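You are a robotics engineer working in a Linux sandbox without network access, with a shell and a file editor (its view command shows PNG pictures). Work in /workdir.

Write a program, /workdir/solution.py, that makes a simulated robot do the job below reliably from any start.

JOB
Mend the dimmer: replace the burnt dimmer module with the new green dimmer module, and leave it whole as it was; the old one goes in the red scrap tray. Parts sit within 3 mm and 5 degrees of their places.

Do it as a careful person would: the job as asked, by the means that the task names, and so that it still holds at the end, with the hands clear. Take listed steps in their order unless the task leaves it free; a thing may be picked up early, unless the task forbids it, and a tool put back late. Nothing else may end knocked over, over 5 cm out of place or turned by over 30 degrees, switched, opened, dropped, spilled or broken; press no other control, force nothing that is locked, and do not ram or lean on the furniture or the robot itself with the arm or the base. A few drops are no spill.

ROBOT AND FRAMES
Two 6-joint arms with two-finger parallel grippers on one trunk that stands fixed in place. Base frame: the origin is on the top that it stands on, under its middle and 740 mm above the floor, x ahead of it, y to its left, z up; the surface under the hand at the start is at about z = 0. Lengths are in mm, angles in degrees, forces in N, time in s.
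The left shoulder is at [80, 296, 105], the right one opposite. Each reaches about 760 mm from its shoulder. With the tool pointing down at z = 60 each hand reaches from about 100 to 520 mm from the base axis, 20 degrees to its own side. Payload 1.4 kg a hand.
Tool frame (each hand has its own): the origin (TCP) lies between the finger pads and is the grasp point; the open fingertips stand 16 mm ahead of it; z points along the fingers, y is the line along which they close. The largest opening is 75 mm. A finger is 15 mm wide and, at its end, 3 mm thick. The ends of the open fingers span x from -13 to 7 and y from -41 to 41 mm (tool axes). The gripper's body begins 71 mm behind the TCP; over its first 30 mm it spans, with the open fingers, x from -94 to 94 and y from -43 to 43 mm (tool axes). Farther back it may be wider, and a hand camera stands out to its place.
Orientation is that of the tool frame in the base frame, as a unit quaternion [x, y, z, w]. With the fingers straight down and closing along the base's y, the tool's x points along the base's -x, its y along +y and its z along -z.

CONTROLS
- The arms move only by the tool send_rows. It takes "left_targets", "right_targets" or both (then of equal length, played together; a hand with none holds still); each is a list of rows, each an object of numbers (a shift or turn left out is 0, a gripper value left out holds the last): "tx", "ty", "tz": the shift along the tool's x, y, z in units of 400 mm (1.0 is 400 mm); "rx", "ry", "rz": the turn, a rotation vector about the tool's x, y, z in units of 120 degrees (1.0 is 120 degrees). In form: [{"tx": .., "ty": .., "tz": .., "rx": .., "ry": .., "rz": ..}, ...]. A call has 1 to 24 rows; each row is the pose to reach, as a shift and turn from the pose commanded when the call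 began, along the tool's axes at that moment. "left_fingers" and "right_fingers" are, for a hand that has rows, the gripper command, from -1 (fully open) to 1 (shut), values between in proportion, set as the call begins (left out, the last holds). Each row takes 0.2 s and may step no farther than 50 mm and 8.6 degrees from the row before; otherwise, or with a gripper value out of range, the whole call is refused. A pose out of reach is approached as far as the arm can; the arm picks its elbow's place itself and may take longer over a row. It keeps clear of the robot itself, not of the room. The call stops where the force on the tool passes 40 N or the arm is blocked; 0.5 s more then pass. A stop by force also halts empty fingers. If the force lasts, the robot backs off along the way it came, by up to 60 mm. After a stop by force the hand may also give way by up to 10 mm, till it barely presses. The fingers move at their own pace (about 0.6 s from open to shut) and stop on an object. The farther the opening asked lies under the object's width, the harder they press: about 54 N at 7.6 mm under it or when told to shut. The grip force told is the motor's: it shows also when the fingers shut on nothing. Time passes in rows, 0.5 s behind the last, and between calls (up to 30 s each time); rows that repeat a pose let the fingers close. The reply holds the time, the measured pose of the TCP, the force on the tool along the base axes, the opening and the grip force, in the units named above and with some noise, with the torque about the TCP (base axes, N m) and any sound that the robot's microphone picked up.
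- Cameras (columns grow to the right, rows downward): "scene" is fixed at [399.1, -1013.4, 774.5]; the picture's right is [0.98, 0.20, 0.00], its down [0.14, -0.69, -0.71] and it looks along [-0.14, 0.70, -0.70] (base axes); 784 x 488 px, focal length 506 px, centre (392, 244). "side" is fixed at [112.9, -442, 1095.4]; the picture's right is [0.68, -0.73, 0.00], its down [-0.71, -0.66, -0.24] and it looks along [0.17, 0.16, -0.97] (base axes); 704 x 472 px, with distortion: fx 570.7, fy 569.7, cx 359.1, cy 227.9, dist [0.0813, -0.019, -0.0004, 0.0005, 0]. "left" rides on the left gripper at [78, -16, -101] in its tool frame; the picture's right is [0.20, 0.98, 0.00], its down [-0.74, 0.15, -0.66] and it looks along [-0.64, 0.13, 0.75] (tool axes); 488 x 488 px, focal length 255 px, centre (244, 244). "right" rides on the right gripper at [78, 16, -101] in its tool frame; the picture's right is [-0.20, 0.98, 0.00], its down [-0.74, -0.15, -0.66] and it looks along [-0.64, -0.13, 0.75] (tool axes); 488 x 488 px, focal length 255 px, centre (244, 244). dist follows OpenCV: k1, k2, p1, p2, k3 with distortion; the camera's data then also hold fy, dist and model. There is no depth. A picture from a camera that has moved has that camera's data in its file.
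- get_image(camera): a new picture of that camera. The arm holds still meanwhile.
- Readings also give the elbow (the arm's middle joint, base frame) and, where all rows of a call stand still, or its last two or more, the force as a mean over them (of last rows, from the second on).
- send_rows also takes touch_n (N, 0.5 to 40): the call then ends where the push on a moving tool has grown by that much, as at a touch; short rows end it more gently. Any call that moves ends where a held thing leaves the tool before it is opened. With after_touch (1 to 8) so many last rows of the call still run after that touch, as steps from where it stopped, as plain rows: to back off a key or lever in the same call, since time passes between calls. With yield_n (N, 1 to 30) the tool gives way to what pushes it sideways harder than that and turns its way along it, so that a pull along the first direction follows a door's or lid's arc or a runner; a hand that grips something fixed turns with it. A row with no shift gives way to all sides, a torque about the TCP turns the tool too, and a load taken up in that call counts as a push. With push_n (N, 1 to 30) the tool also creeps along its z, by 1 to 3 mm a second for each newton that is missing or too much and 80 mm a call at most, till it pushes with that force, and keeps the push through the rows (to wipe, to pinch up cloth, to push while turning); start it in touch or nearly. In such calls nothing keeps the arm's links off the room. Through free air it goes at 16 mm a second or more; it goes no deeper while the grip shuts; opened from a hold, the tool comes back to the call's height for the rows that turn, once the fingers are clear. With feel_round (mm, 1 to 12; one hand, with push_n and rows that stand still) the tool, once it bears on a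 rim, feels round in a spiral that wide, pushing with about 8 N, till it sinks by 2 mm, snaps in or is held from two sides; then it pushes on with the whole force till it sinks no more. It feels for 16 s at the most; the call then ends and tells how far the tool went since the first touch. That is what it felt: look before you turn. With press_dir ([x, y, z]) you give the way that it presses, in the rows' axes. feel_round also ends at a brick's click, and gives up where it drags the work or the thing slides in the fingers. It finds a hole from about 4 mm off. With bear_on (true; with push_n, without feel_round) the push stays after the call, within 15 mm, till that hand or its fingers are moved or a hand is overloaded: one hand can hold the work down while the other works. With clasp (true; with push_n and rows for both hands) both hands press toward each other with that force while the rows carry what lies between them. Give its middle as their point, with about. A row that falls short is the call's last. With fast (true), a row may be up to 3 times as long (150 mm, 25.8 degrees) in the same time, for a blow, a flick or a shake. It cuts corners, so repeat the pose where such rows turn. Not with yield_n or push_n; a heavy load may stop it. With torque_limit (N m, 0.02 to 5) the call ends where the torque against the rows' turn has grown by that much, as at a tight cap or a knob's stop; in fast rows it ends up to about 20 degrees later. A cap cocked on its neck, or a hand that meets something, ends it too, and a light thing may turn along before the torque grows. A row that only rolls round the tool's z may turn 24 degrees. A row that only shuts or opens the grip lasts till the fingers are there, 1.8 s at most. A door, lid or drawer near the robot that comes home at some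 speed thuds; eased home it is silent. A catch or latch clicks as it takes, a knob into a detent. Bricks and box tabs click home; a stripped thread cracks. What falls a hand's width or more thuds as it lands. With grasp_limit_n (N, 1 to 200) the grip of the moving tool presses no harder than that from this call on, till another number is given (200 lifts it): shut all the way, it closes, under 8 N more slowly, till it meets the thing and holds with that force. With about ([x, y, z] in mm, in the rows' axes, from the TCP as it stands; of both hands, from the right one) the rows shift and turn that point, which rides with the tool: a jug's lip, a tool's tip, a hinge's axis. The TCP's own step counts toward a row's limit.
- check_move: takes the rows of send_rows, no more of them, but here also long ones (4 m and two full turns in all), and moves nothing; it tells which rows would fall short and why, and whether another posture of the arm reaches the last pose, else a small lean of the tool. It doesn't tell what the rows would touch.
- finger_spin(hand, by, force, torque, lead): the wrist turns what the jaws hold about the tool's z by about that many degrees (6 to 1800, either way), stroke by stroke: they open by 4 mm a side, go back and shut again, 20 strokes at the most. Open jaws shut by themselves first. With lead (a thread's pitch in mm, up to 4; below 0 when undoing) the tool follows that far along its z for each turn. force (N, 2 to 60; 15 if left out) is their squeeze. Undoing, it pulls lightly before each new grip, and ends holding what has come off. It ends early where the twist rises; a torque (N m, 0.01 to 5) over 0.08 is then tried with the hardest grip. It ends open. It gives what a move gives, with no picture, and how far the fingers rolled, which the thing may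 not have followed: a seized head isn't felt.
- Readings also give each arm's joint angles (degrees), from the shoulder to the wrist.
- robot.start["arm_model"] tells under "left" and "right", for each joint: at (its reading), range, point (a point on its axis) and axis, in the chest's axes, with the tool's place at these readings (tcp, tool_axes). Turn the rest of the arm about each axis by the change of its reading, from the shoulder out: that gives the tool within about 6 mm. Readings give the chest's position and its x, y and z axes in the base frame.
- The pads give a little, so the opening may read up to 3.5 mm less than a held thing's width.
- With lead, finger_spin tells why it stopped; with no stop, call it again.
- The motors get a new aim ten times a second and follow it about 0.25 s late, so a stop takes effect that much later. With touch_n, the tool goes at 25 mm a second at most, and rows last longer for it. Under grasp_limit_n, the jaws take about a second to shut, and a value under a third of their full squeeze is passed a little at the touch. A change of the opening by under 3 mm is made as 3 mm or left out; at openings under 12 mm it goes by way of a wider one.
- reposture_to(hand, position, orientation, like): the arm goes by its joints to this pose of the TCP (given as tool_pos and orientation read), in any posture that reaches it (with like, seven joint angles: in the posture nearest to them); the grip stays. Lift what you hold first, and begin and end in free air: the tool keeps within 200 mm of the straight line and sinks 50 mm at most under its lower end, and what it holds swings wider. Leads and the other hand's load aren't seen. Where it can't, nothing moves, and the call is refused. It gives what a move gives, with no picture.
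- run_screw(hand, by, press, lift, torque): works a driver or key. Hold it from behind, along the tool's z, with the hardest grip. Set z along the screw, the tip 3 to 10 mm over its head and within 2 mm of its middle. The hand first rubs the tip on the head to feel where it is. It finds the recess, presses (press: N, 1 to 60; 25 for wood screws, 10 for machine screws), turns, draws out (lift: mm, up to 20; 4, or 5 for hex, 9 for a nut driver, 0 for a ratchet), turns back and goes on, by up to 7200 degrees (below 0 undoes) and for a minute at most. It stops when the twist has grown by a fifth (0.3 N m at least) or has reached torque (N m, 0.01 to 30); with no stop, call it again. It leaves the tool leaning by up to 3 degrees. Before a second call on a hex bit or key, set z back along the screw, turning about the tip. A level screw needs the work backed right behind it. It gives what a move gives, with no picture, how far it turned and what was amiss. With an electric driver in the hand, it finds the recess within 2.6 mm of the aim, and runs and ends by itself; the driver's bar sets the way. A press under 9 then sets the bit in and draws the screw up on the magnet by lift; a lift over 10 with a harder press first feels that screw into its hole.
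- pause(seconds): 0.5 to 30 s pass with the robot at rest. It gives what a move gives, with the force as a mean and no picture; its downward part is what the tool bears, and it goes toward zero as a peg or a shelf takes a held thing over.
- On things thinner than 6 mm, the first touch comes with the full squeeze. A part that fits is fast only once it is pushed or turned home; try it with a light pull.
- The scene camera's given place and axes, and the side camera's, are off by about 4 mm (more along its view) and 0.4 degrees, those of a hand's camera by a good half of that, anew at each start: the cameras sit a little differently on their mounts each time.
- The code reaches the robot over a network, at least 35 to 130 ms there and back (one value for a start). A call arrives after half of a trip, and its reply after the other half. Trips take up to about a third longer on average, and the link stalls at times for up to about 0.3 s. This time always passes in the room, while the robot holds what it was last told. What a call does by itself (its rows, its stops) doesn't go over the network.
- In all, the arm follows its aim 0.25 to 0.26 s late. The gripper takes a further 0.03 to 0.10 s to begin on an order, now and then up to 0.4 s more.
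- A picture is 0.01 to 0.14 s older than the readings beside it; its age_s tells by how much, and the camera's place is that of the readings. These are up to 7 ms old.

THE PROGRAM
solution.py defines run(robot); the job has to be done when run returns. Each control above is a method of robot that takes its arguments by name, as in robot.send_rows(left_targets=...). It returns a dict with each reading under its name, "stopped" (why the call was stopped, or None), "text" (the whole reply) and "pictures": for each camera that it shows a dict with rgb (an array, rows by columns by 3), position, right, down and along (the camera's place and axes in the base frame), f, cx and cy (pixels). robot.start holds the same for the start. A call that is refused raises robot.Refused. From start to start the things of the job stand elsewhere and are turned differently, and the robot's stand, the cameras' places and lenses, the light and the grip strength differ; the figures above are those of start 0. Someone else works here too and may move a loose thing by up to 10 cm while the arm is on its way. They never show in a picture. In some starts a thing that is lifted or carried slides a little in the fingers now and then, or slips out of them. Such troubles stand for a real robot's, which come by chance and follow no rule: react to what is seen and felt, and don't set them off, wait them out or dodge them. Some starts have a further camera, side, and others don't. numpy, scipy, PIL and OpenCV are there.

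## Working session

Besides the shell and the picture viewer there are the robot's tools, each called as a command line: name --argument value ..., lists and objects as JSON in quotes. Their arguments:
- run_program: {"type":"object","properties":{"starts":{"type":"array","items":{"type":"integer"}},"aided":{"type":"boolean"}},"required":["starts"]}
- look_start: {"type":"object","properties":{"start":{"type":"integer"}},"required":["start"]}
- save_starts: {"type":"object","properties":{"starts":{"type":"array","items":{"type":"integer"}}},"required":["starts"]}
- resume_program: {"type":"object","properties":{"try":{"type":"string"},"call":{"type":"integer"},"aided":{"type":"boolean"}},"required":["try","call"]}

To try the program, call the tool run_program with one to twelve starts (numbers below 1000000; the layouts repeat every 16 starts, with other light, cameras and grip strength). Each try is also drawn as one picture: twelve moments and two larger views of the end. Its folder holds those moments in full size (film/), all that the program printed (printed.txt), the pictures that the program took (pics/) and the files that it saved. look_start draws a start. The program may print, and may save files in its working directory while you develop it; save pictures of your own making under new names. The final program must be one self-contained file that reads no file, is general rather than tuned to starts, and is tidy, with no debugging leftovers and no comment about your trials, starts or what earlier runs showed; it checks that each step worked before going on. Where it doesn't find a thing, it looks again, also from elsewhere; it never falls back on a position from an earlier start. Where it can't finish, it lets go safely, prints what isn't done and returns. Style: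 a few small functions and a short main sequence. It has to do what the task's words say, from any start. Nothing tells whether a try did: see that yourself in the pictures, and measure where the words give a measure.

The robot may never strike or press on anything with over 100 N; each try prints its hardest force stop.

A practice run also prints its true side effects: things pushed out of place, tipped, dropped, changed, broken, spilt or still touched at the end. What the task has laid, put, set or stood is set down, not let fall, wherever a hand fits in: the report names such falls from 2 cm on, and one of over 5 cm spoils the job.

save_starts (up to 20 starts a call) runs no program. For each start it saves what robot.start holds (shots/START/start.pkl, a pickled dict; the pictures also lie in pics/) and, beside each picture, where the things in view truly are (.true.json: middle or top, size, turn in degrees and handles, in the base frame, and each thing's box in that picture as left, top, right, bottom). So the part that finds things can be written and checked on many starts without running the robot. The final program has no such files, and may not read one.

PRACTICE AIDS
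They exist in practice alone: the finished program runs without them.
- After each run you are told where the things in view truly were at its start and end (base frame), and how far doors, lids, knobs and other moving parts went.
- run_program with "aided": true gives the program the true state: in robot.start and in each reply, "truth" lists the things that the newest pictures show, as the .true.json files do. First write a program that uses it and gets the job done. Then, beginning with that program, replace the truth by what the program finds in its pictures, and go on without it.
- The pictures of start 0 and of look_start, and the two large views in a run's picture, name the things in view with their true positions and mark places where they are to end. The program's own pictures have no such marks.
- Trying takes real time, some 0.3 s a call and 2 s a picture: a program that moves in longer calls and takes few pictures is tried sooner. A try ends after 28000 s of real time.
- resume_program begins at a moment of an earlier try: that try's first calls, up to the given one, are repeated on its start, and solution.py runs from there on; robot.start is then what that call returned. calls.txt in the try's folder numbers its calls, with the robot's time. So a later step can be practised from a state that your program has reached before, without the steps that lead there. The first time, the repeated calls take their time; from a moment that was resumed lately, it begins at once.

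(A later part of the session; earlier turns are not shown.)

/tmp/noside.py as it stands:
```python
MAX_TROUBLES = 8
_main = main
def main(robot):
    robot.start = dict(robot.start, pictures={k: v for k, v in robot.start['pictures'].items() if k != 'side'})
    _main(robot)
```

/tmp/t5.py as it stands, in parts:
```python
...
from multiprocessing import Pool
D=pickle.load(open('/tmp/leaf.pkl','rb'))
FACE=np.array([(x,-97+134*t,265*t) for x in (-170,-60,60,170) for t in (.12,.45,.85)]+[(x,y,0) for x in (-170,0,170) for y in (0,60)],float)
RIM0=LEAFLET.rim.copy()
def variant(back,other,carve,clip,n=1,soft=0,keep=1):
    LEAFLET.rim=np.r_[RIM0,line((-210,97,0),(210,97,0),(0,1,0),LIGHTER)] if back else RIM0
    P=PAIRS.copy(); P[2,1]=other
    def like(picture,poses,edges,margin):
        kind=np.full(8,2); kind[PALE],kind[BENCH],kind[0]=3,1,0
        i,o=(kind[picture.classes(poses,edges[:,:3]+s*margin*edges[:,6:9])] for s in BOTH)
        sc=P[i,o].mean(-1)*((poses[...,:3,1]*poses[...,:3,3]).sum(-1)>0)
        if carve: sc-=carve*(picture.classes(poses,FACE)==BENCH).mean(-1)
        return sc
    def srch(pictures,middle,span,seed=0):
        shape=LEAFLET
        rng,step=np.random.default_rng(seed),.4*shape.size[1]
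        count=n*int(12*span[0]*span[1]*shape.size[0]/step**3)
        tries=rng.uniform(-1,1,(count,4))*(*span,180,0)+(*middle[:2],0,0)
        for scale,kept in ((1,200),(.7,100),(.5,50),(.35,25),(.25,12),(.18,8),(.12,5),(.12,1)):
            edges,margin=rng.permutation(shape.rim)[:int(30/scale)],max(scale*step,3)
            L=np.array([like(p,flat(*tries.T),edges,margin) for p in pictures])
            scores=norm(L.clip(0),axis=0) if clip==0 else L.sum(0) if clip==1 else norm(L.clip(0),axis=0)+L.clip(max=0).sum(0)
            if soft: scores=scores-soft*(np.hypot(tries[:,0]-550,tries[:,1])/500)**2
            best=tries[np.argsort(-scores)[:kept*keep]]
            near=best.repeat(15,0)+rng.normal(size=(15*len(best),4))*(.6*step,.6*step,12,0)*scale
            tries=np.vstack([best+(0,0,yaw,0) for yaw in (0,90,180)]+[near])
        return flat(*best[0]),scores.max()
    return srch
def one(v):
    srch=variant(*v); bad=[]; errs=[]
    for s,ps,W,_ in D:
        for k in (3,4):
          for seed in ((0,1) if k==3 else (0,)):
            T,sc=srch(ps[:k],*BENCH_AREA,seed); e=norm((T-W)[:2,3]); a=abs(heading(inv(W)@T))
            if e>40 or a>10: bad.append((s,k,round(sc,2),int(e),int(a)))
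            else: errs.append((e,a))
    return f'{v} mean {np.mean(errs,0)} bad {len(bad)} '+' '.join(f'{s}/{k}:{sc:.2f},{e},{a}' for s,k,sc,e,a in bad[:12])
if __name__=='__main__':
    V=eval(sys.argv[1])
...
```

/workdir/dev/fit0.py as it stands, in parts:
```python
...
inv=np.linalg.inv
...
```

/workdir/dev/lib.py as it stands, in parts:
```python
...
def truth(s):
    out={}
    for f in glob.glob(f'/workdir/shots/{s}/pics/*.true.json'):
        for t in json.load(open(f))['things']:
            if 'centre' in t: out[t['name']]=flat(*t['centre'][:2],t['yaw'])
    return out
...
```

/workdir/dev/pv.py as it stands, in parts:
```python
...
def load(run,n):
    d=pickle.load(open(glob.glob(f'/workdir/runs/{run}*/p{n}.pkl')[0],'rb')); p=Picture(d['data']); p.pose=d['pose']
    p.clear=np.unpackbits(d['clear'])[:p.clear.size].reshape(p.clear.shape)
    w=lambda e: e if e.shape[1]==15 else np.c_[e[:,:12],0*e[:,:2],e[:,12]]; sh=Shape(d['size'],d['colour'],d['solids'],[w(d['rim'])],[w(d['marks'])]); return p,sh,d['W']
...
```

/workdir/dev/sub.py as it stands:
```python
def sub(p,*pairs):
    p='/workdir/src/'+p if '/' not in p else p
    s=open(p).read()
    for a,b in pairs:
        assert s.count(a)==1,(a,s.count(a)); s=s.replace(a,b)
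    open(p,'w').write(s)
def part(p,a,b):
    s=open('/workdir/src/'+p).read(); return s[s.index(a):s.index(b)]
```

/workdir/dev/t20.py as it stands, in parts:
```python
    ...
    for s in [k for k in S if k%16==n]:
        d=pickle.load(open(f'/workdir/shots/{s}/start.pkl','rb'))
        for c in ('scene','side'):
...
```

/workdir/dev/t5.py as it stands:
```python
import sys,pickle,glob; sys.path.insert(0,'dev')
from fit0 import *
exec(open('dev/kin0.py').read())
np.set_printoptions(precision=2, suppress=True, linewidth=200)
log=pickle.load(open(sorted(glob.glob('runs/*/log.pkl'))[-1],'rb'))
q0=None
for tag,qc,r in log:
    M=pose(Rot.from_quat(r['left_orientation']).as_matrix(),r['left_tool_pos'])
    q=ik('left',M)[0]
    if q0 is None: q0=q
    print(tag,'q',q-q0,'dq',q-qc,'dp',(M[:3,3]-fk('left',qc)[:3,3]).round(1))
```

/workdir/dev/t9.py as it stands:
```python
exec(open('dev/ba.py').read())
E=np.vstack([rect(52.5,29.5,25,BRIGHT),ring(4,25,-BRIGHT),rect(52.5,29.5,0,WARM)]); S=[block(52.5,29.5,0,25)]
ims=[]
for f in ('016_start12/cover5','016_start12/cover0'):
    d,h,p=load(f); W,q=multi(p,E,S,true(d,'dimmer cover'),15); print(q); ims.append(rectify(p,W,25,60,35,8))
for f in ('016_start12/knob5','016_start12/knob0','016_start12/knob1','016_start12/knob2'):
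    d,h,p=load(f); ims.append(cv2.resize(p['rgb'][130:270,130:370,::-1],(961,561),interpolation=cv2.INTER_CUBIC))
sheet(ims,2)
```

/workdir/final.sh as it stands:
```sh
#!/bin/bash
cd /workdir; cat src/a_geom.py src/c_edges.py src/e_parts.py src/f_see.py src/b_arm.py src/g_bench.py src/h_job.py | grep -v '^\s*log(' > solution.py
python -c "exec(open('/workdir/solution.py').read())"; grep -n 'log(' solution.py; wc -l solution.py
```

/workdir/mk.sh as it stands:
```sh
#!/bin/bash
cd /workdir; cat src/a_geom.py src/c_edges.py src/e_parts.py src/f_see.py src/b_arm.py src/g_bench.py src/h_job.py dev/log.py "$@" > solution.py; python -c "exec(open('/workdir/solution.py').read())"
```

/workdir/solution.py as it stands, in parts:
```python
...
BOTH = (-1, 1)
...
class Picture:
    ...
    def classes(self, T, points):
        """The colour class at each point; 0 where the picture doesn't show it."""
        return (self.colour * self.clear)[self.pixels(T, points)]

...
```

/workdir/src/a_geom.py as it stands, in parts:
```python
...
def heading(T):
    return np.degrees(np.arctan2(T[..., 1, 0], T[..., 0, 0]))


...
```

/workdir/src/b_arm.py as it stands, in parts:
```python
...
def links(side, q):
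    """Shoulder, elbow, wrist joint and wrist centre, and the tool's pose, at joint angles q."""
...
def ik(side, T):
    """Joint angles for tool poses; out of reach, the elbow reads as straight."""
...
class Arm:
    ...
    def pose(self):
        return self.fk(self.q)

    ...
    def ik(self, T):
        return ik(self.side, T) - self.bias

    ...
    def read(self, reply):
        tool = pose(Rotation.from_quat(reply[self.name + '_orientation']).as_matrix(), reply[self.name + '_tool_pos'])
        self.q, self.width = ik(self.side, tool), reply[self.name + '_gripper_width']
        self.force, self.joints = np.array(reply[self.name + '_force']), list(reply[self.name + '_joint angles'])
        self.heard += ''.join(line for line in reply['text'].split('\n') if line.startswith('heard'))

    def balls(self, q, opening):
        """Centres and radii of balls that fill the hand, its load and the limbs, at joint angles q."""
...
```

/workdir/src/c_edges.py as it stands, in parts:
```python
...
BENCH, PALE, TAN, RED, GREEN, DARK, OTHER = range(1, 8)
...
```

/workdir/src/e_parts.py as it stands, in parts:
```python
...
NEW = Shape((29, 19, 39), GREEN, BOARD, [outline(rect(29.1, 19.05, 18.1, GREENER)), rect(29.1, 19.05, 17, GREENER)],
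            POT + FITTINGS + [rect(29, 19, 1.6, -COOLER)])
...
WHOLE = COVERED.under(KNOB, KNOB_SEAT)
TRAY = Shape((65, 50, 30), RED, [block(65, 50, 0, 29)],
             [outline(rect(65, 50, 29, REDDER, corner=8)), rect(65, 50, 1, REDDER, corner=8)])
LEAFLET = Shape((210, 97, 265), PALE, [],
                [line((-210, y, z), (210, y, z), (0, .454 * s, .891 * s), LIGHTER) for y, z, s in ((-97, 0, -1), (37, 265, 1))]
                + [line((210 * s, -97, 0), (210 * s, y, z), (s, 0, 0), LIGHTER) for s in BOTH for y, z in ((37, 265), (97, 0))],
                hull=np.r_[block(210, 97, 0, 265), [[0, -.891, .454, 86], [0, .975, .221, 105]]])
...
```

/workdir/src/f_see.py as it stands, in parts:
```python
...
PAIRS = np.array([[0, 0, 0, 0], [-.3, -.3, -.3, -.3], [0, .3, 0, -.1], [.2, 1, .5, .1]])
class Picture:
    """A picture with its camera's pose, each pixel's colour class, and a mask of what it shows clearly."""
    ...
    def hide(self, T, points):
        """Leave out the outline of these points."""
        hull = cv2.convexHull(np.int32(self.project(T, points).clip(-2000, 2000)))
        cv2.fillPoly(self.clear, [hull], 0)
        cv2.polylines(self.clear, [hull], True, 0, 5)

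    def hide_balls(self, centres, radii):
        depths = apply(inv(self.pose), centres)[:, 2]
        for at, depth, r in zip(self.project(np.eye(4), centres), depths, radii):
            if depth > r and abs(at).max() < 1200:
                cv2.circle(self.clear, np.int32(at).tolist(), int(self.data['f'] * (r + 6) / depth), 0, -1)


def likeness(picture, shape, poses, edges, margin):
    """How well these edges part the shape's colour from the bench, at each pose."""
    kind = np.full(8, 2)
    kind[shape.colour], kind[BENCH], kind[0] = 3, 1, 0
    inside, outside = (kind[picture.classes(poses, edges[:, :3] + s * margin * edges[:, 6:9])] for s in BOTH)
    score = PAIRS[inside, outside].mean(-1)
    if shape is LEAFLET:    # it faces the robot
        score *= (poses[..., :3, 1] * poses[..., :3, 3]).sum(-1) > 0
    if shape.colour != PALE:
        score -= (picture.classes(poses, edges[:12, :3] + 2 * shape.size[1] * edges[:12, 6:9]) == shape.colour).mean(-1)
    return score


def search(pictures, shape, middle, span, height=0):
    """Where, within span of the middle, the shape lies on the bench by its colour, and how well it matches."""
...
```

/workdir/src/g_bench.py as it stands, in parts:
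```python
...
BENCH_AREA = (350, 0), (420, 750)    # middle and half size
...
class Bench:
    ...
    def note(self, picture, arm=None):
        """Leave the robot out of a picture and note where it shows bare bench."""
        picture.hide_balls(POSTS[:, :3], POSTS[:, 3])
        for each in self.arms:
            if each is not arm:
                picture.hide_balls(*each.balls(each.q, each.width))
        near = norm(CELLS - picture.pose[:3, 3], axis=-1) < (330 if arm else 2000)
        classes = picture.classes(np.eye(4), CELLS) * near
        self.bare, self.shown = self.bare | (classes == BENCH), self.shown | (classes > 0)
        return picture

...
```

run_program --starts '[20,548,512,336,24,13,11,2]' --aided true

```text
start 20: the program ran to its end; ended at 25 s after 14 calls; force stops 0; side effects: none; picture: runs/083_start20/film.png
truly, at the start (base frame, mm): dimmer base middle [275.0, 187.0, 6.0], turned -143.0 degrees; green dimmer module middle [247.0, 48.0, 20.0], turned -112.0 degrees; dimmer cover middle [275.0, 187.0, 21.0], turned -143.0 degrees; dimmer knob middle [275.0, 187.0, 43.0], turned -143.0 degrees; red scrap tray top [697.0, 162.0, 4.0], turned -178.0 degrees; leaflet middle [539.0, -136.0, 133.0], turned -173.0 degrees; scrap tray middle [697.0, 162.0, 15.0], turned -178.0 degrees; masking tape middle [740.0, -348.0, 13.0], turned -96.0 degrees
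truly, at the end (base frame, mm): dimmer base middle [275.0, 187.0, 6.0], turned -143.0 degrees; green dimmer module middle [247.0, 48.0, 20.0], turned -112.0 degrees; dimmer cover middle [275.0, 187.0, 21.0], turned -143.0 degrees; dimmer knob middle [275.0, 187.0, 43.0], turned -143.0 degrees; red scrap tray top [697.0, 162.0, 4.0], turned -178.0 degrees; leaflet middle [539.0, -136.0, 133.0], turned -173.0 degrees
stopped early
L2 find the things | trouble: (none) leaflet 0.42 [ 551. -155.] -173
calls 14 clock 24.9

start 548: the program ran to its end; ended at 25 s after 14 calls; force stops 0; side effects: none; picture: runs/083_start548/film.png
truly, at the start (base frame, mm): dimmer base middle [275.0, 187.0, 6.0], turned -143.0 degrees; green dimmer module middle [247.0, 48.0, 20.0], turned -112.0 degrees; dimmer cover middle [275.0, 187.0, 21.0], turned -143.0 degrees; dimmer knob middle [275.0, 187.0, 43.0], turned -143.0 degrees; red scrap tray top [697.0, 162.0, 4.0], turned -178.0 degrees; leaflet middle [539.0, -136.0, 133.0], turned -173.0 degrees; scrap tray middle [697.0, 162.0, 15.0], turned -178.0 degrees; masking tape middle [740.0, -348.0, 13.0], turned -96.0 degrees
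truly, at the end (base frame, mm): dimmer base middle [275.0, 187.0, 6.0], turned -143.0 degrees; green dimmer module middle [247.0, 48.0, 20.0], turned -112.0 degrees; dimmer cover middle [275.0, 187.0, 21.0], turned -143.0 degrees; dimmer knob middle [275.0, 187.0, 43.0], turned -143.0 degrees; red scrap tray top [697.0, 162.0, 4.0], turned -178.0 degrees; leaflet middle [539.0, -136.0, 133.0], turned -173.0 degrees
stopped early
L2 find the things | trouble: (none) leaflet 0.39 [ 545. -151.] -172
calls 14 clock 25.3

start 512: the program ran to its end; ended at 23 s after 14 calls; force stops 0; side effects: none; picture: runs/083_start512/film.png
truly, at the start (base frame, mm): dimmer base middle [454.0, -552.0, 6.0], turned -72.0 degrees; green dimmer module middle [275.0, -348.0, 20.0], turned -43.0 degrees; dimmer cover middle [454.0, -552.0, 21.0], turned -72.0 degrees; dimmer knob middle [454.0, -552.0, 43.0], turned -72.0 degrees; red scrap tray top [175.0, -8.0, 4.0], turned -15.0 degrees; masking tape middle [359.0, 274.0, 13.0], turned 39.0 degrees; bench bin middle [246.0, 416.0, 30.0], turned -47.0 degrees; scrap tray middle [175.0, -8.0, 15.0], turned -15.0 degrees; leaflet middle [530.0, -25.0, 133.0], turned -60.0 degrees
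truly, at the end (base frame, mm): dimmer base middle [454.0, -552.0, 6.0], turned -72.0 degrees; green dimmer module middle [275.0, -348.0, 20.0], turned -43.0 degrees; dimmer cover middle [454.0, -552.0, 21.0], turned -72.0 degrees; dimmer knob middle [454.0, -552.0, 43.0], turned -72.0 degrees; red scrap tray top [175.0, -8.0, 4.0], turned -15.0 degrees; masking tape middle [359.0, 274.0, 13.0], turned 39.0 degrees; bench bin middle [246.0, 416.0, 30.0], turned -47.0 degrees
stopped early
L2 find the things | trouble: (none) leaflet 0.32 [655. 359.] -41
calls 14 clock 22.7

start 336: the program ran to its end; ended at 22 s after 14 calls; force stops 0; side effects: none; picture: runs/083_start336/film.png
truly, at the start (base frame, mm): dimmer base middle [454.0, -552.0, 6.0], turned -72.0 degrees; green dimmer module middle [275.0, -348.0, 20.0], turned -43.0 degrees; dimmer cover middle [454.0, -552.0, 21.0], turned -72.0 degrees; dimmer knob middle [454.0, -552.0, 43.0], turned -72.0 degrees; red scrap tray top [175.0, -8.0, 4.0], turned -15.0 degrees; masking tape middle [359.0, 274.0, 13.0], turned 39.0 degrees; bench bin middle [246.0, 416.0, 30.0], turned -47.0 degrees; scrap tray middle [175.0, -8.0, 15.0], turned -15.0 degrees; leaflet middle [530.0, -25.0, 133.0], turned -60.0 degrees; bench bin middle [69.0, 593.0, 30.0], turned -43.0 degrees
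truly, at the end (base frame, mm): dimmer base middle [454.0, -552.0, 6.0], turned -72.0 degrees; green dimmer module middle [275.0, -348.0, 20.0], turned -43.0 degrees; dimmer cover middle [454.0, -552.0, 21.0], turned -72.0 degrees; dimmer knob middle [454.0, -552.0, 43.0], turned -72.0 degrees; red scrap tray top [175.0, -8.0, 4.0], turned -15.0 degrees; masking tape middle [359.0, 274.0, 13.0], turned 39.0 degrees; bench bin middle [246.0, 416.0, 30.0], turned -47.0 degrees
stopped early
L2 find the things | trouble: (none) leaflet 0.22 [653. 356.] -42
calls 14 clock 22.4

start 24: the program ran to its end; ended at 25 s after 14 calls; force stops 0; side effects: none; picture: runs/083_start24/film.png
truly, at the start (base frame, mm): dimmer base middle [337.0, -217.0, 6.0], turned -112.0 degrees; green dimmer module middle [398.0, -437.0, 20.0], turned 120.0 degrees; dimmer cover middle [337.0, -217.0, 21.0], turned -112.0 degrees; dimmer knob middle [337.0, -217.0, 43.0], turned -112.0 degrees; red scrap tray top [183.0, 23.0, 4.0], turned -32.0 degrees; masking tape middle [359.0, 274.0, 13.0], turned 39.0 degrees; bench bin middle [246.0, 416.0, 30.0], turned -47.0 degrees; leaflet middle [567.0, -46.0, 133.0], turned -48.0 degrees; scrap tray middle [183.0, 23.0, 15.0], turned -32.0 degrees
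truly, at the end (base frame, mm): dimmer base middle [337.0, -217.0, 6.0], turned -112.0 degrees; green dimmer module middle [398.0, -437.0, 20.0], turned 120.0 degrees; dimmer cover middle [337.0, -217.0, 21.0], turned -112.0 degrees; dimmer knob middle [337.0, -217.0, 43.0], turned -112.0 degrees; red scrap tray top [183.0, 23.0, 4.0], turned -32.0 degrees; masking tape middle [359.0, 274.0, 13.0], turned 39.0 degrees; bench bin middle [246.0, 416.0, 30.0], turned -47.0 degrees; leaflet middle [567.0, -46.0, 133.0], turned -48.0 degrees
stopped early
L2 find the things | trouble: (none) leaflet 0.39 [548. -43.] -49
calls 14 clock 25.1

start 13: the program ran to its end; ended at 25 s after 14 calls; force stops 0; side effects: none; picture: runs/083_start13/film.png
truly, at the start (base frame, mm): dimmer base middle [365.0, 284.0, 6.0], turned 24.0 degrees; green dimmer module middle [435.0, 413.0, 20.0], turned -78.0 degrees; dimmer cover middle [365.0, 284.0, 21.0], turned 24.0 degrees; dimmer knob middle [365.0, 284.0, 43.0], turned 24.0 degrees; red scrap tray top [134.0, 113.0, 4.0], turned 71.0 degrees; scrap tray middle [134.0, 113.0, 15.0], turned 71.0 degrees; leaflet middle [66.0, 574.0, 133.0], turned 42.0 degrees
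truly, at the end (base frame, mm): dimmer base middle [365.0, 284.0, 6.0], turned 24.0 degrees; green dimmer module middle [435.0, 413.0, 20.0], turned -78.0 degrees; dimmer cover middle [365.0, 284.0, 21.0], turned 24.0 degrees; dimmer knob middle [365.0, 284.0, 43.0], turned 24.0 degrees; red scrap tray top [134.0, 113.0, 4.0], turned 71.0 degrees; leaflet middle [66.0, 574.0, 133.0], turned 42.0 degrees
stopped early
L2 find the things | trouble: (none) leaflet 0.25 [ 43. 580.] 41
calls 14 clock 25.1

start 11: the program ran to its end; ended at 26 s after 14 calls; force stops 0; side effects: none; picture: runs/083_start11/film.png
truly, at the start (base frame, mm): dimmer base middle [372.0, -249.0, 6.0], turned -109.0 degrees; green dimmer module middle [484.0, -344.0, 20.0], turned 158.0 degrees; dimmer cover middle [372.0, -249.0, 21.0], turned -109.0 degrees; dimmer knob middle [372.0, -249.0, 43.0], turned -109.0 degrees; red scrap tray top [278.0, -85.0, 4.0], turned 33.0 degrees; masking tape middle [288.0, 416.0, 13.0], turned 39.0 degrees; scrap tray middle [278.0, -85.0, 15.0], turned 33.0 degrees; leaflet middle [506.0, 69.0, 133.0], turned -43.0 degrees
truly, at the end (base frame, mm): dimmer base middle [372.0, -249.0, 6.0], turned -109.0 degrees; green dimmer module middle [484.0, -344.0, 20.0], turned 158.0 degrees; dimmer cover middle [372.0, -249.0, 21.0], turned -109.0 degrees; dimmer knob middle [372.0, -249.0, 43.0], turned -109.0 degrees; red scrap tray top [278.0, -85.0, 4.0], turned 33.0 degrees; masking tape middle [288.0, 416.0, 13.0], turned 39.0 degrees; scrap tray middle [278.0, -85.0, 15.0], turned 33.0 degrees; leaflet middle [494.0, 60.0, 133.0], turned -39.0 degrees
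stopped early
L2 find the things | trouble: (none) leaflet 0.42 [511.  74.] -43
calls 14 clock 25.5

start 2: the program ran to its end; ended at 26 s after 14 calls; force stops 0; side effects: none; picture: runs/083_start2/film.png
truly, at the start (base frame, mm): dimmer base middle [284.0, 252.0, 6.0], turned -55.0 degrees; green dimmer module middle [100.0, 54.0, 20.0], turned 103.0 degrees; dimmer cover middle [284.0, 252.0, 21.0], turned -55.0 degrees; dimmer knob middle [284.0, 252.0, 43.0], turned -55.0 degrees; red scrap tray top [503.0, 394.0, 4.0], turned -135.0 degrees; scrap tray middle [503.0, 394.0, 15.0], turned -135.0 degrees; leaflet middle [551.0, -29.0, 133.0], turned -150.0 degrees; bench bin middle [274.0, -458.0, 30.0], turned -133.0 degrees
truly, at the end (base frame, mm): dimmer base middle [284.0, 252.0, 6.0], turned -55.0 degrees; green dimmer module middle [100.0, 54.0, 20.0], turned 103.0 degrees; dimmer cover middle [284.0, 252.0, 21.0], turned -55.0 degrees; dimmer knob middle [284.0, 252.0, 43.0], turned -55.0 degrees; red scrap tray top [503.0, 394.0, 4.0], turned -135.0 degrees; scrap tray middle [503.0, 394.0, 15.0], turned -135.0 degrees; bench bin middle [274.0, -458.0, 30.0], turned -133.0 degrees; leaflet middle [540.0, -21.0, 133.0], turned -153.0 degrees
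stopped early
L2 find the things | trouble: (none) leaflet 0.41 [579. -54.] -148
calls 14 clock 25.6
```

```bash
cd /workdir && cat > /tmp/t7.py <<'E'
exec(open('/tmp/t5.py').read().replace("__name__=='__main__'","0"))
Ws={s%16:W for s,_,W,_ in D}
G=[]
for f in sorted(glob.glob('/workdir/runs/08[23]_*/gl.pkl')):
    s=int(f.split('start')[1].split('/')[0]); ps=[]
    for d in pickle.load(open(f,'rb')):
        p=Picture.__new__(Picture); p.__dict__.update(d); ps.append(p)
    G.append((f.split('/')[-2].replace('_start','/'),ps,Ws[s%16]))
def two(v):
    srch=variant(*v); bad=[]; errs=[]
    for s,ps,W in G:
        for seed in (0,1):
            T,sc=srch(ps,*BENCH_AREA,seed); e=norm((T-W)[:2,3]); a=abs(heading(inv(W)@T))
            if e>45 or a>10: bad.append((s,round(sc,2),int(e),int(a)))
            else: errs.append((e,a))
    return f'{v} mean {np.mean(errs,0)} bad {len(bad)} '+' '.join(f'{s}:{sc:.2f},{e},{a}' for s,sc,e,a in bad[:12])
with Pool(2) as p:
    for r in p.imap(two,eval(sys.argv[1])): print(r,flush=True)
E
timeout 570 python /tmp/t7.py "[(0,.3,0,0),(0,.3,0,1),(0,.3,1,1),(0,.6,1,1),(0,.6,0,1),(0,.6,1,1,3),(0,.6,1,2),(0,.6,.5,1)]"
```

```text
(0, 0.3, 0, 0) mean [17.36  1.14] bad 9 082/22:0.33,68,10 082/336:0.26,51,0 082/336:0.29,51,0 082/512:0.31,161,91 082/512:0.31,161,92 083/336:0.22,400,18 083/336:0.31,60,0 083/512:0.32,403,19 083/512:0.36,155,92
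(0, 0.3, 0, 1) mean [21.25  1.99] bad 10 082/336:0.45,51,0 082/336:0.46,51,0 082/512:0.43,161,89 082/512:0.45,160,89 083/11:0.70,45,6 083/11:0.75,62,7 083/336:0.42,158,91 083/336:0.46,58,0 083/512:0.50,407,19 083/512:0.50,155,90
(0, 0.3, 1, 1) mean [16.75  2.3 ] bad 10 082/11:0.65,30,10 082/20:0.29,454,7 082/336:0.38,50,0 082/336:0.38,52,0 082/512:0.32,397,18 082/512:0.42,48,0 083/336:0.28,413,18 083/336:0.41,62,0 083/512:0.49,412,19 083/512:0.48,59,0
(0, 0.6, 1, 1) mean [16.94  2.15] bad 14 082/2:0.69,297,16 082/20:0.44,406,8 082/336:0.40,49,0 082/336:0.43,51,1 082/512:0.44,386,18 082/512:0.42,49,0 083/11:0.71,298,0 083/13:0.22,804,176 083/2:0.66,261,16 083/2:0.70,263,17 083/336:0.42,391,17 083/336:0.44,58,0
(0, 0.6, 0, 1) mean [20.78  1.93] bad 12 082/13:0.24,803,179 082/336:0.47,50,1 082/336:0.48,52,0 082/512:0.45,159,89 082/512:0.46,159,88 083/11:0.70,45,7 083/11:0.74,46,7 083/13:0.27,815,176 083/336:0.45,158,91 083/336:0.51,59,0 083/512:0.56,406,19 083/512:0.50,158,90
(0, 0.6, 1, 1, 3) mean [16.2   2.53] bad 16 082/13:0.18,786,178 082/20:0.51,403,8 082/336:0.45,50,0 082/336:0.41,50,1 082/512:0.44,46,0 082/512:0.48,388,17 082/548:0.57,408,8 083/11:0.73,296,0 083/13:0.30,801,176 083/13:0.34,814,176 083/2:0.73,262,16 083/20:0.56,408,8
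(0, 0.6, 1, 2) mean [14.02  1.63] bad 12 082/20:0.21,403,8 082/24:0.27,341,1 082/24:0.23,446,89 082/336:0.22,51,0 082/336:0.25,51,0 082/512:0.26,387,18 082/512:0.25,49,0 083/20:0.25,540,81 083/336:0.28,411,18 083/336:0.29,62,0 083/512:0.35,402,19 083/512:0.33,66,1
(0, 0.6, 0.5, 1) mean [17.46  2.51] bad 10 082/336:0.46,51,0 082/336:0.46,51,0 082/512:0.45,384,18 082/512:0.42,48,1 083/13:0.22,791,176 083/2:0.71,260,16 083/336:0.42,397,17 083/336:0.45,60,0 083/512:0.55,406,18 083/512:0.49,61,0
```

```bash
cd /workdir && cp old/src_076/*.py src/ && ./final.sh >/dev/null && cmp solution.py old/solution_081.py && python - <<'E'
s=open('/tmp/t5.py').read()
s=s.replace("n=1,soft=0,keep=1):","n=1,perp=0,hand=1,soft=0,keep=1):")
s=s.replace("        i,o=(kind[picture.classes(poses,edges[:,:3]+s*margin*edges[:,6:9])] for s in BOTH)",
"""        out=edges[:,6:9]
        if perp:
            across=np.cross((inv(poses)@picture.pose)[:,None,:3,3]-edges[:,:3],edges[:,3:6])
            out=across*np.sign((across*out).sum(-1,keepdims=True))/norm(across,axis=-1,keepdims=True)
        i,o=(kind[picture.classes(poses,edges[:,:3]+s*margin*out)] for s in BOTH)""")
s=s.replace("        return sc\n","        return sc*(hand if picture.clear.shape[1]==488 else 1)\n")
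open('/tmp/t5.py','w').write(s)
E
timeout 575 python /tmp/t5.py "[(0,.3,0,0,1,1),(0,.6,0,0,1,1),(0,.6,1,0,1,1,.5),(1,.8,1,0,1,1,.5),(0,.6,1,1,1,1,.5),(1,.6,0,0,1,1,.5)]"
```

```text
(0, 0.3, 0, 0, 1, 1) mean [8.45 0.69] bad 6 14/3:0.23,117,86 20/3:0.22,473,6 20/3:0.41,81,1 512/3:0.36,51,0 548/3:0.16,150,88 931415/3:0.24,162,88
(0, 0.6, 0, 0, 1, 1) mean [8.69 0.66] bad 2 14/3:0.18,75,19 24/3:0.13,772,176
(0, 0.6, 1, 0, 1, 1, 0.5) mean [8.87 0.64] bad 9 7/3:0.16,167,46 14/3:0.21,117,87 20/3:0.24,541,82 20/3:0.28,543,81 24/3:0.13,776,176 24/3:0.15,247,36 548/3:0.15,477,2 548/3:0.16,519,7 931415/3:0.22,157,89
(1, 0.8, 1, 0, 1, 1, 0.5) mean [9.59 0.72] bad 12 7/3:0.21,158,88 16/3:0.26,270,121 20/3:0.25,545,82 24/3:0.16,903,102 24/3:0.17,792,175 548/3:0.17,704,174 548/3:0.17,699,171 5230/3:0.24,111,88 512347/3:0.15,139,35 512347/3:0.20,273,123 931415/3:0.25,156,88 931415/3:0.22,153,87
(0, 0.6, 1, 1, 1, 1, 0.5) mean [8.38 0.69] bad 6 12/3:0.24,277,49 20/3:0.25,484,6 20/3:0.30,543,82 336/3:0.26,128,2 548/3:0.16,503,5 548/3:0.17,474,0
(1, 0.6, 0, 0, 1, 1, 0.5) mean [9.37 0.65] bad 11 7/3:0.21,158,88 16/3:0.25,268,121 24/3:0.12,903,103 24/3:0.19,276,124 336/3:0.28,45,5 548/3:0.12,704,172 5230/3:0.24,110,88 512347/3:0.18,192,122 512347/3:0.20,268,124 931415/3:0.24,156,88 931415/3:0.22,158,88
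```

```bash
cd /workdir && sed -i 's/for seed in ((0,1) if k==3 else (0,))/for seed in ((0,1,2) if k==3 else (0,))/' /tmp/t5.py && timeout 575 python /tmp/t5.py "[(0,.6,0,0,3,1),(0,.8,0,0,3,1),(0,.6,0,0,1,1,1,0,3),(0,.8,0,0,1,1,1,0,3)]"
```

```text
(0, 0.6, 0, 0, 3, 1) mean [9.04 0.7 ] bad 6 24/3:0.16,226,36 24/3:0.16,767,175 336/3:0.39,164,2 548/3:0.42,42,2 548/3:0.16,708,171 600013/3:0.21,141,15
(0, 0.8, 0, 0, 3, 1) mean [9.   0.71] bad 6 13/3:0.22,76,116 24/3:0.20,775,175 24/3:0.22,768,175 24/3:0.17,904,104 336/3:0.40,178,2 548/3:0.21,711,172
```

```bash
cd /workdir && python - <<'E'
exec(open('/workdir/dev/lib.py').read())
D=pickle.load(open('/tmp/leaf.pkl','rb'))
for s,ps,W,fa in D:
    d=pickle.load(open(f'shots/{s}/start.pkl','rb'))
    for name,side in (('left',1),('right',-1)):
        q=ik(side,pose(Rotation.from_quat(d[name+'_orientation']).as_matrix(),d[name+'_tool_pos']))
        for p in (ps[0],ps[3]): p.hide_balls(np.linspace(*links(side,q)[0][:2],8),np.full(8,34))
pickle.dump(D,open('/tmp/leaf2.pkl','wb'))
E
sed -i 's#/tmp/leaf.pkl#/tmp/leaf2.pkl#' /tmp/t5.py; timeout 575 python /tmp/t5.py "[(0,.6,0,0,1,1),(0,.8,0,0,1,1),(0,.6,0,0,3,1),(0,.3,0,0,1,0)]"
```

```text
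(0, 0.6, 0, 0, 1, 1) mean [8.92 0.7 ] bad 4 14/3:0.19,144,13 21/3:0.27,114,91 336/3:0.40,168,2 548/3:0.34,59,1
(0, 0.8, 0, 0, 1, 1) mean [9.11 0.76] bad 9 7/3:0.35,158,89 14/3:0.18,129,15 21/3:0.27,118,90 24/3:0.17,769,176 24/3:0.21,769,175 336/3:0.33,95,4 548/3:0.17,709,171 548/3:0.42,57,1 548/3:0.21,705,172
```

```bash
cd /workdir && grep -l "def likeness" src/*.py && python - <<'E'
exec(open('dev/sub.py').read())
import glob
f=[p for p in glob.glob('/workdir/src/*.py') if 'def likeness' in open(p).read()][0]
sub(f,('''    kind = np.full(8, 2)
    kind[shape.colour], kind[BENCH], kind[0] = 3, 1, 0
    inside, outside = (kind[picture.classes(poses, edges[:, :3] + s * margin * edges[:, 6:9])] for s in BOTH)
    score = PAIRS[inside, outside].mean(-1)
    if shape is LEAFLET:    # it faces the robot
        score *= (poses[..., :3, 1] * poses[..., :3, 3]).sum(-1) > 0
''','''    kind, out = np.full(8, 2), edges[:, 6:9]
    kind[shape.colour], kind[BENCH], kind[0] = 3, 1, 0
    if shape is LEAFLET:    # a sheet may be seen edge-on, so step across the line of sight
        across = np.cross((inv(poses) @ picture.pose)[:, None, :3, 3] - edges[:, :3], edges[:, 3:6])
        out = across * np.sign((across * out).sum(-1, keepdims=True)) / norm(across, axis=-1, keepdims=True)
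    inside, outside = (kind[picture.classes(poses, edges[:, :3] + s * margin * out)] for s in BOTH)
    score = PAIRS[inside, outside].mean(-1)
    if shape is LEAFLET:    # its back lies in shade, and it faces the robot
        score += .3 * ((inside == 2) & (outside == 1)).mean(-1)
        score *= (poses[..., :3, 1] * poses[..., :3, 3]).sum(-1) > 0
'''))
sub('g_bench.py',('''                picture.hide_balls(*each.balls(each.q, each.width))
''','''                picture.hide_balls(*each.balls(each.q, each.width))
                picture.hide_balls(np.linspace(*links(each.side, each.q)[0][:2], 8), np.full(8, 34))
'''))
E
cat > /tmp/t8.py <<'E'
exec(open('/workdir/dev/lib.py').read())
from multiprocessing import Pool
class R:
    class Refused(Exception): pass
    def __init__(s,d): s.start=d
    def reposture_to(s,**k): raise s.Refused
def log(*a,**k): pass
def one(s):
    d=pickle.load(open(f'/workdir/shots/{s}/start.pkl','rb')); t=truth(s); out=''
    for cams in (('scene','side'),('scene',)):
        b=Bench(R(d)); ps=[b.note(Picture(d['pictures'][n])) for n in cams]+[b.note(a.picture,a) for a in b.arms]
        for name,shape in (('leaflet',LEAFLET),('scrap tray',TRAY),('dimmer base',WHOLE),('green dimmer module',NEW)):
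            T,sc=search(ps,shape,*BENCH_AREA)
            for p in ps: p.hide(T,LEAFLET.rim[::9,:3] if shape is LEAFLET else shape.corners)
            if name in t:
                e=norm((T-t[name])[:2,3])
                if e>40 and (sc>.3 or shape is LEAFLET): out+=f' | {len(cams)} {name} {sc:.2f} {e:.0f} {(heading(inv(t[name])@T)+90)%180-90:.0f}'
    return f'{s} {out}' if out else ''
with Pool(2) as p: print('\n'.join(x for x in p.map(one,S) if x))
E
timeout 575 python /tmp/t8.py
```

```text
src/f_see.py
20  | 1 dimmer base 0.46 673 -37
352  | 1 dimmer base 0.31 1117 64
548  | 1 leaflet 0.44 63 -2
580  | 1 dimmer base 0.38 482 -32
```

```bash
cd /workdir && sed 's#/workdir/src/#/workdir/old/src_076/#' dev/lib.py > /tmp/lib_old.py && sed -e 's#/workdir/dev/lib.py#/tmp/lib_old.py#' /tmp/t8.py > /tmp/t9.py && timeout 500 python /tmp/t9.py; ./mk.sh /tmp/noside.py
```

```text
18  | 1 dimmer base 0.36 634 30
19  | 1 dimmer base 0.30 607 -60
20  | 1 leaflet 0.24 544 83 | 1 dimmer base 0.42 380 58
137  | 1 dimmer base 0.36 115 -87
352  | 1 dimmer base 0.37 263 33
512  | 1 leaflet 0.19 245 42
548  | 1 leaflet 0.18 152 89
580  | 1 dimmer base 0.38 482 -32
123457  | 1 dimmer base 0.36 283 -12
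654322  | 1 dimmer base 0.35 75 56
```

run_program --starts '[20,352,580,548,512,336,24,14]'

```text
start 20: the program ran to its end; ended at 492 s after 246 calls; force stops 0; side effects: none; picture: runs/084_start20/film.png
truly, at the start (base frame, mm): dimmer base middle [275.0, 187.0, 6.0], turned -143.0 degrees; green dimmer module middle [247.0, 48.0, 20.0], turned -112.0 degrees; dimmer cover middle [275.0, 187.0, 21.0], turned -143.0 degrees; dimmer knob middle [275.0, 187.0, 43.0], turned -143.0 degrees; red scrap tray top [697.0, 162.0, 4.0], turned -178.0 degrees; leaflet middle [539.0, -136.0, 133.0], turned -173.0 degrees; scrap tray middle [697.0, 162.0, 15.0], turned -178.0 degrees; masking tape middle [740.0, -348.0, 13.0], turned -96.0 degrees
truly, at the end (base frame, mm): dimmer base middle [271.0, 194.0, 6.0], turned -142.0 degrees; green dimmer module middle [271.0, 194.0, 24.0], turned 38.0 degrees; dimmer cover middle [271.0, 194.0, 21.0], turned -141.0 degrees; dimmer knob middle [271.0, 194.0, 43.0], turned -141.0 degrees; burnt dimmer module middle [688.0, 157.0, 24.0], turned -177.0 degrees; red scrap tray top [697.0, 162.0, 4.0], turned -178.0 degrees; leaflet middle [539.0, -136.0, 133.0], turned -173.0 degrees; bench bin middle [-80.0, -368.0, 30.0], turned -178.0 degrees
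L9 take the knob off | trouble: the dimmer is not to be seen
calls 246 clock 491.6

start 352: the program ran to its end; ended at 107 s after 39 calls; force stops 0; side effects: none; picture: runs/084_start352/film.png
truly, at the start (base frame, mm): dimmer base middle [454.0, -552.0, 6.0], turned -72.0 degrees; green dimmer module middle [275.0, -348.0, 20.0], turned -43.0 degrees; dimmer cover middle [454.0, -552.0, 21.0], turned -72.0 degrees; dimmer knob middle [454.0, -552.0, 43.0], turned -72.0 degrees; red scrap tray top [175.0, -8.0, 4.0], turned -15.0 degrees; masking tape middle [359.0, 274.0, 13.0], turned 39.0 degrees; bench bin middle [246.0, 416.0, 30.0], turned -47.0 degrees; scrap tray middle [175.0, -8.0, 15.0], turned -15.0 degrees; leaflet middle [530.0, -25.0, 133.0], turned -60.0 degrees; bench bin middle [69.0, 593.0, 30.0], turned -43.0 degrees
truly, at the end (base frame, mm): dimmer base middle [454.0, -552.0, 6.0], turned -72.0 degrees; green dimmer module middle [275.0, -348.0, 20.0], turned -43.0 degrees; dimmer cover middle [454.0, -552.0, 21.0], turned -72.0 degrees; dimmer knob middle [454.0, -552.0, 43.0], turned -72.0 degrees; red scrap tray top [175.0, -8.0, 4.0], turned -15.0 degrees; leaflet middle [530.0, -25.0, 133.0], turned -60.0 degrees; bench bin middle [246.0, 416.0, 30.0], turned -47.0 degrees; bench bin middle [69.0, 593.0, 30.0], turned -43.0 degrees; scrap tray middle [175.0, -8.0, 15.0], turned -15.0 degrees; masking tape middle [359.0, 274.0, 13.0], turned 39.0 degrees
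stopped early
L13 take the knob off | trouble: the dimmer is not to be seen
L38 take the knob off | trouble: no clear way for the right arm
L42 take the knob off | trouble: no clear way for the right arm
L46 take the knob off | trouble: no clear way for the right arm
L50 take the knob off | trouble: no clear way for the right arm
L54 take the knob off | trouble: no clear way for the right arm
L58 take the knob off | trouble: no clear way for the right arm
L62 take the knob off | trouble: no clear way for the right arm
calls 39 clock 106.6

start 580: the program ran to its end; ended at 418 s after 218 calls; force stops 0; side effects: none; picture: runs/084_start580/film.png
truly, at the start (base frame, mm): dimmer base middle [275.0, 187.0, 6.0], turned -143.0 degrees; green dimmer module middle [247.0, 48.0, 20.0], turned -112.0 degrees; dimmer cover middle [275.0, 187.0, 21.0], turned -143.0 degrees; dimmer knob middle [275.0, 187.0, 43.0], turned -143.0 degrees; red scrap tray top [697.0, 162.0, 4.0], turned -178.0 degrees; leaflet middle [539.0, -136.0, 133.0], turned -173.0 degrees; scrap tray middle [697.0, 162.0, 15.0], turned -178.0 degrees; masking tape middle [740.0, -348.0, 13.0], turned -96.0 degrees
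truly, at the end (base frame, mm): dimmer base middle [273.0, 185.0, 6.0], turned -141.0 degrees; green dimmer module middle [273.0, 185.0, 24.0], turned -141.0 degrees; dimmer cover middle [273.0, 185.0, 21.0], turned -141.0 degrees; dimmer knob middle [273.0, 185.0, 43.0], turned -141.0 degrees; burnt dimmer module middle [688.0, 156.0, 24.0], turned -27.0 degrees; red scrap tray top [697.0, 162.0, 4.0], turned -178.0 degrees; leaflet middle [539.0, -136.0, 133.0], turned -173.0 degrees
calls 218 clock 417.7

start 548: the program ran to its end; ended at 538 s after 272 calls; force stops 0; side effects: none; picture: runs/084_start548/film.png
truly, at the start (base frame, mm): dimmer base middle [275.0, 187.0, 6.0], turned -143.0 degrees; green dimmer module middle [247.0, 48.0, 20.0], turned -112.0 degrees; dimmer cover middle [275.0, 187.0, 21.0], turned -143.0 degrees; dimmer knob middle [275.0, 187.0, 43.0], turned -143.0 degrees; red scrap tray top [697.0, 162.0, 4.0], turned -178.0 degrees; leaflet middle [539.0, -136.0, 133.0], turned -173.0 degrees; scrap tray middle [697.0, 162.0, 15.0], turned -178.0 degrees; masking tape middle [740.0, -348.0, 13.0], turned -96.0 degrees
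truly, at the end (base frame, mm): dimmer base middle [273.0, 193.0, 6.0], turned -142.0 degrees; green dimmer module middle [273.0, 193.0, 24.0], turned -142.0 degrees; dimmer cover middle [273.0, 193.0, 21.0], turned -142.0 degrees; dimmer knob middle [273.0, 193.0, 43.0], turned -143.0 degrees; burnt dimmer module middle [711.0, 158.0, 24.0], turned 4.0 degrees; red scrap tray top [697.0, 162.0, 4.0], turned -178.0 degrees; leaflet middle [539.0, -136.0, 133.0], turned -173.0 degrees
calls 272 clock 537.9

start 512: the program ran to its end; ended at 987 s after 497 calls; force stops 0; side effects: dim module is still touched; picture: runs/084_start512/film.png
truly, at the start (base frame, mm): dimmer base middle [454.0, -552.0, 6.0], turned -72.0 degrees; green dimmer module middle [275.0, -348.0, 20.0], turned -43.0 degrees; dimmer cover middle [454.0, -552.0, 21.0], turned -72.0 degrees; dimmer knob middle [454.0, -552.0, 43.0], turned -72.0 degrees; red scrap tray top [175.0, -8.0, 4.0], turned -15.0 degrees; masking tape middle [359.0, 274.0, 13.0], turned 39.0 degrees; bench bin middle [246.0, 416.0, 30.0], turned -47.0 degrees; scrap tray middle [175.0, -8.0, 15.0], turned -15.0 degrees; leaflet middle [530.0, -25.0, 133.0], turned -60.0 degrees
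truly, at the end (base frame, mm): dimmer base middle [261.0, 149.0, 6.0], turned -92.0 degrees; green dimmer module middle [255.0, 157.0, 33.0], turned 89.0 degrees; dimmer cover middle [138.0, 129.0, 13.0], turned -2.0 degrees; dimmer knob middle [262.0, 295.0, 9.0], turned -2.0 degrees; burnt dimmer module middle [172.0, -11.0, 24.0], turned -104.0 degrees; red scrap tray top [175.0, -8.0, 4.0], turned -15.0 degrees; masking tape middle [359.0, 274.0, 13.0], turned 39.0 degrees; scrap tray middle [175.0, -8.0, 15.0], turned -15.0 degrees; bench bin middle [247.0, 416.0, 30.0], turned -46.0 degrees; leaflet middle [530.0, -25.0, 133.0], turned -60.0 degrees; bench bin middle [69.0, 593.0, 30.0], turned -43.0 degrees
stopped early
L50 take the knob off | trouble: the holding hand is not on the base's ear
L61 take the knob off | trouble: the holding hand is not on the base's ear
L72 take the knob off | trouble: the holding hand is not on the base's ear
L83 take the knob off | trouble: the holding hand is not on the base's ear
L103 take the knob off | trouble: the left arm was stopped: stopped in row 5 (left hand): the arm was blocked; the commanded pose is now the measured one
L284 fit the new module | trouble: the new module does not go in
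L378 fit the new module | trouble: the new module does not go in
L465 fit the new module | trouble: the new module does not go in
calls 497 clock 987.4

start 336: the program ran to its end; ended at 509 s after 264 calls; force stops 0; side effects: none; picture: runs/084_start336/film.png
truly, at the start (base frame, mm): dimmer base middle [454.0, -552.0, 6.0], turned -72.0 degrees; green dimmer module middle [275.0, -348.0, 20.0], turned -43.0 degrees; dimmer cover middle [454.0, -552.0, 21.0], turned -72.0 degrees; dimmer knob middle [454.0, -552.0, 43.0], turned -72.0 degrees; red scrap tray top [175.0, -8.0, 4.0], turned -15.0 degrees; masking tape middle [359.0, 274.0, 13.0], turned 39.0 degrees; bench bin middle [246.0, 416.0, 30.0], turned -47.0 degrees; scrap tray middle [175.0, -8.0, 15.0], turned -15.0 degrees; leaflet middle [530.0, -25.0, 133.0], turned -60.0 degrees; bench bin middle [69.0, 593.0, 30.0], turned -43.0 degrees
truly, at the end (base frame, mm): dimmer base middle [453.0, -551.0, 6.0], turned -73.0 degrees; green dimmer module middle [454.0, -551.0, 24.0], turned 107.0 degrees; dimmer cover middle [453.0, -551.0, 21.0], turned -73.0 degrees; dimmer knob middle [453.0, -551.0, 43.0], turned -72.0 degrees; burnt dimmer module middle [173.0, -10.0, 24.0], turned 164.0 degrees; red scrap tray top [175.0, -8.0, 4.0], turned -15.0 degrees; bench bin middle [246.0, 416.0, 30.0], turned -47.0 degrees; bench bin middle [69.0, 593.0, 30.0], turned -43.0 degrees; masking tape middle [359.0, 274.0, 13.0], turned 39.0 degrees
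calls 264 clock 509.2

start 24: the program ran to its end; ended at 482 s after 252 calls; force stops 0; side effects: none; picture: runs/084_start24/film.png
truly, at the start (base frame, mm): dimmer base middle [337.0, -217.0, 6.0], turned -112.0 degrees; green dimmer module middle [398.0, -437.0, 20.0], turned 120.0 degrees; dimmer cover middle [337.0, -217.0, 21.0], turned -112.0 degrees; dimmer knob middle [337.0, -217.0, 43.0], turned -112.0 degrees; red scrap tray top [183.0, 23.0, 4.0], turned -32.0 degrees; masking tape middle [359.0, 274.0, 13.0], turned 39.0 degrees; bench bin middle [246.0, 416.0, 30.0], turned -47.0 degrees; leaflet middle [567.0, -46.0, 133.0], turned -48.0 degrees; scrap tray middle [183.0, 23.0, 15.0], turned -32.0 degrees
truly, at the end (base frame, mm): dimmer base middle [337.0, -217.0, 6.0], turned -112.0 degrees; green dimmer module middle [336.0, -217.0, 24.0], turned -112.0 degrees; dimmer cover middle [337.0, -217.0, 21.0], turned -112.0 degrees; dimmer knob middle [337.0, -217.0, 43.0], turned -112.0 degrees; burnt dimmer module middle [182.0, 23.0, 24.0], turned 147.0 degrees; red scrap tray top [183.0, 23.0, 4.0], turned -32.0 degrees; masking tape middle [359.0, 274.0, 13.0], turned 39.0 degrees; bench bin middle [246.0, 416.0, 30.0], turned -47.0 degrees; scrap tray middle [183.0, 23.0, 15.0], turned -32.0 degrees; leaflet middle [567.0, -46.0, 133.0], turned -48.0 degrees
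L5 find the things | trouble: the left arm was stopped: stopped in row 4 (left hand): the arm was blocked; the commanded pose is now the measured one
L18 find the things | trouble: the left arm was stopped: stopped in row 18 (left hand): the arm was blocked (hand on something outside); the commanded p
calls 252 clock 481.7

start 14: the program ran to its end; ended at 411 s after 220 calls; force stops 0; side effects: none; picture: runs/084_start14/film.png
truly, at the start (base frame, mm): dimmer base middle [220.0, 228.0, 6.0], turned -112.0 degrees; green dimmer module middle [408.0, 60.0, 20.0], turned 39.0 degrees; dimmer cover middle [220.0, 228.0, 21.0], turned -112.0 degrees; dimmer knob middle [220.0, 228.0, 43.0], turned -112.0 degrees; red scrap tray top [258.0, 492.0, 4.0], turned -80.0 degrees; leaflet middle [629.0, 170.0, 133.0], turned -78.0 degrees; scrap tray middle [258.0, 492.0, 15.0], turned -80.0 degrees; bench bin middle [718.0, -330.0, 30.0], turned -88.0 degrees; masking tape middle [698.0, 490.0, 13.0], turned -6.0 degrees
truly, at the end (base frame, mm): dimmer base middle [221.0, 225.0, 6.0], turned -112.0 degrees; green dimmer module middle [222.0, 225.0, 24.0], turned 68.0 degrees; dimmer cover middle [221.0, 225.0, 21.0], turned -112.0 degrees; dimmer knob middle [221.0, 225.0, 43.0], turned -112.0 degrees; burnt dimmer module middle [257.0, 492.0, 24.0], turned -49.0 degrees; red scrap tray top [258.0, 492.0, 4.0], turned -80.0 degrees; scrap tray middle [258.0, 492.0, 15.0], turned -80.0 degrees
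calls 220 clock 410.6
```

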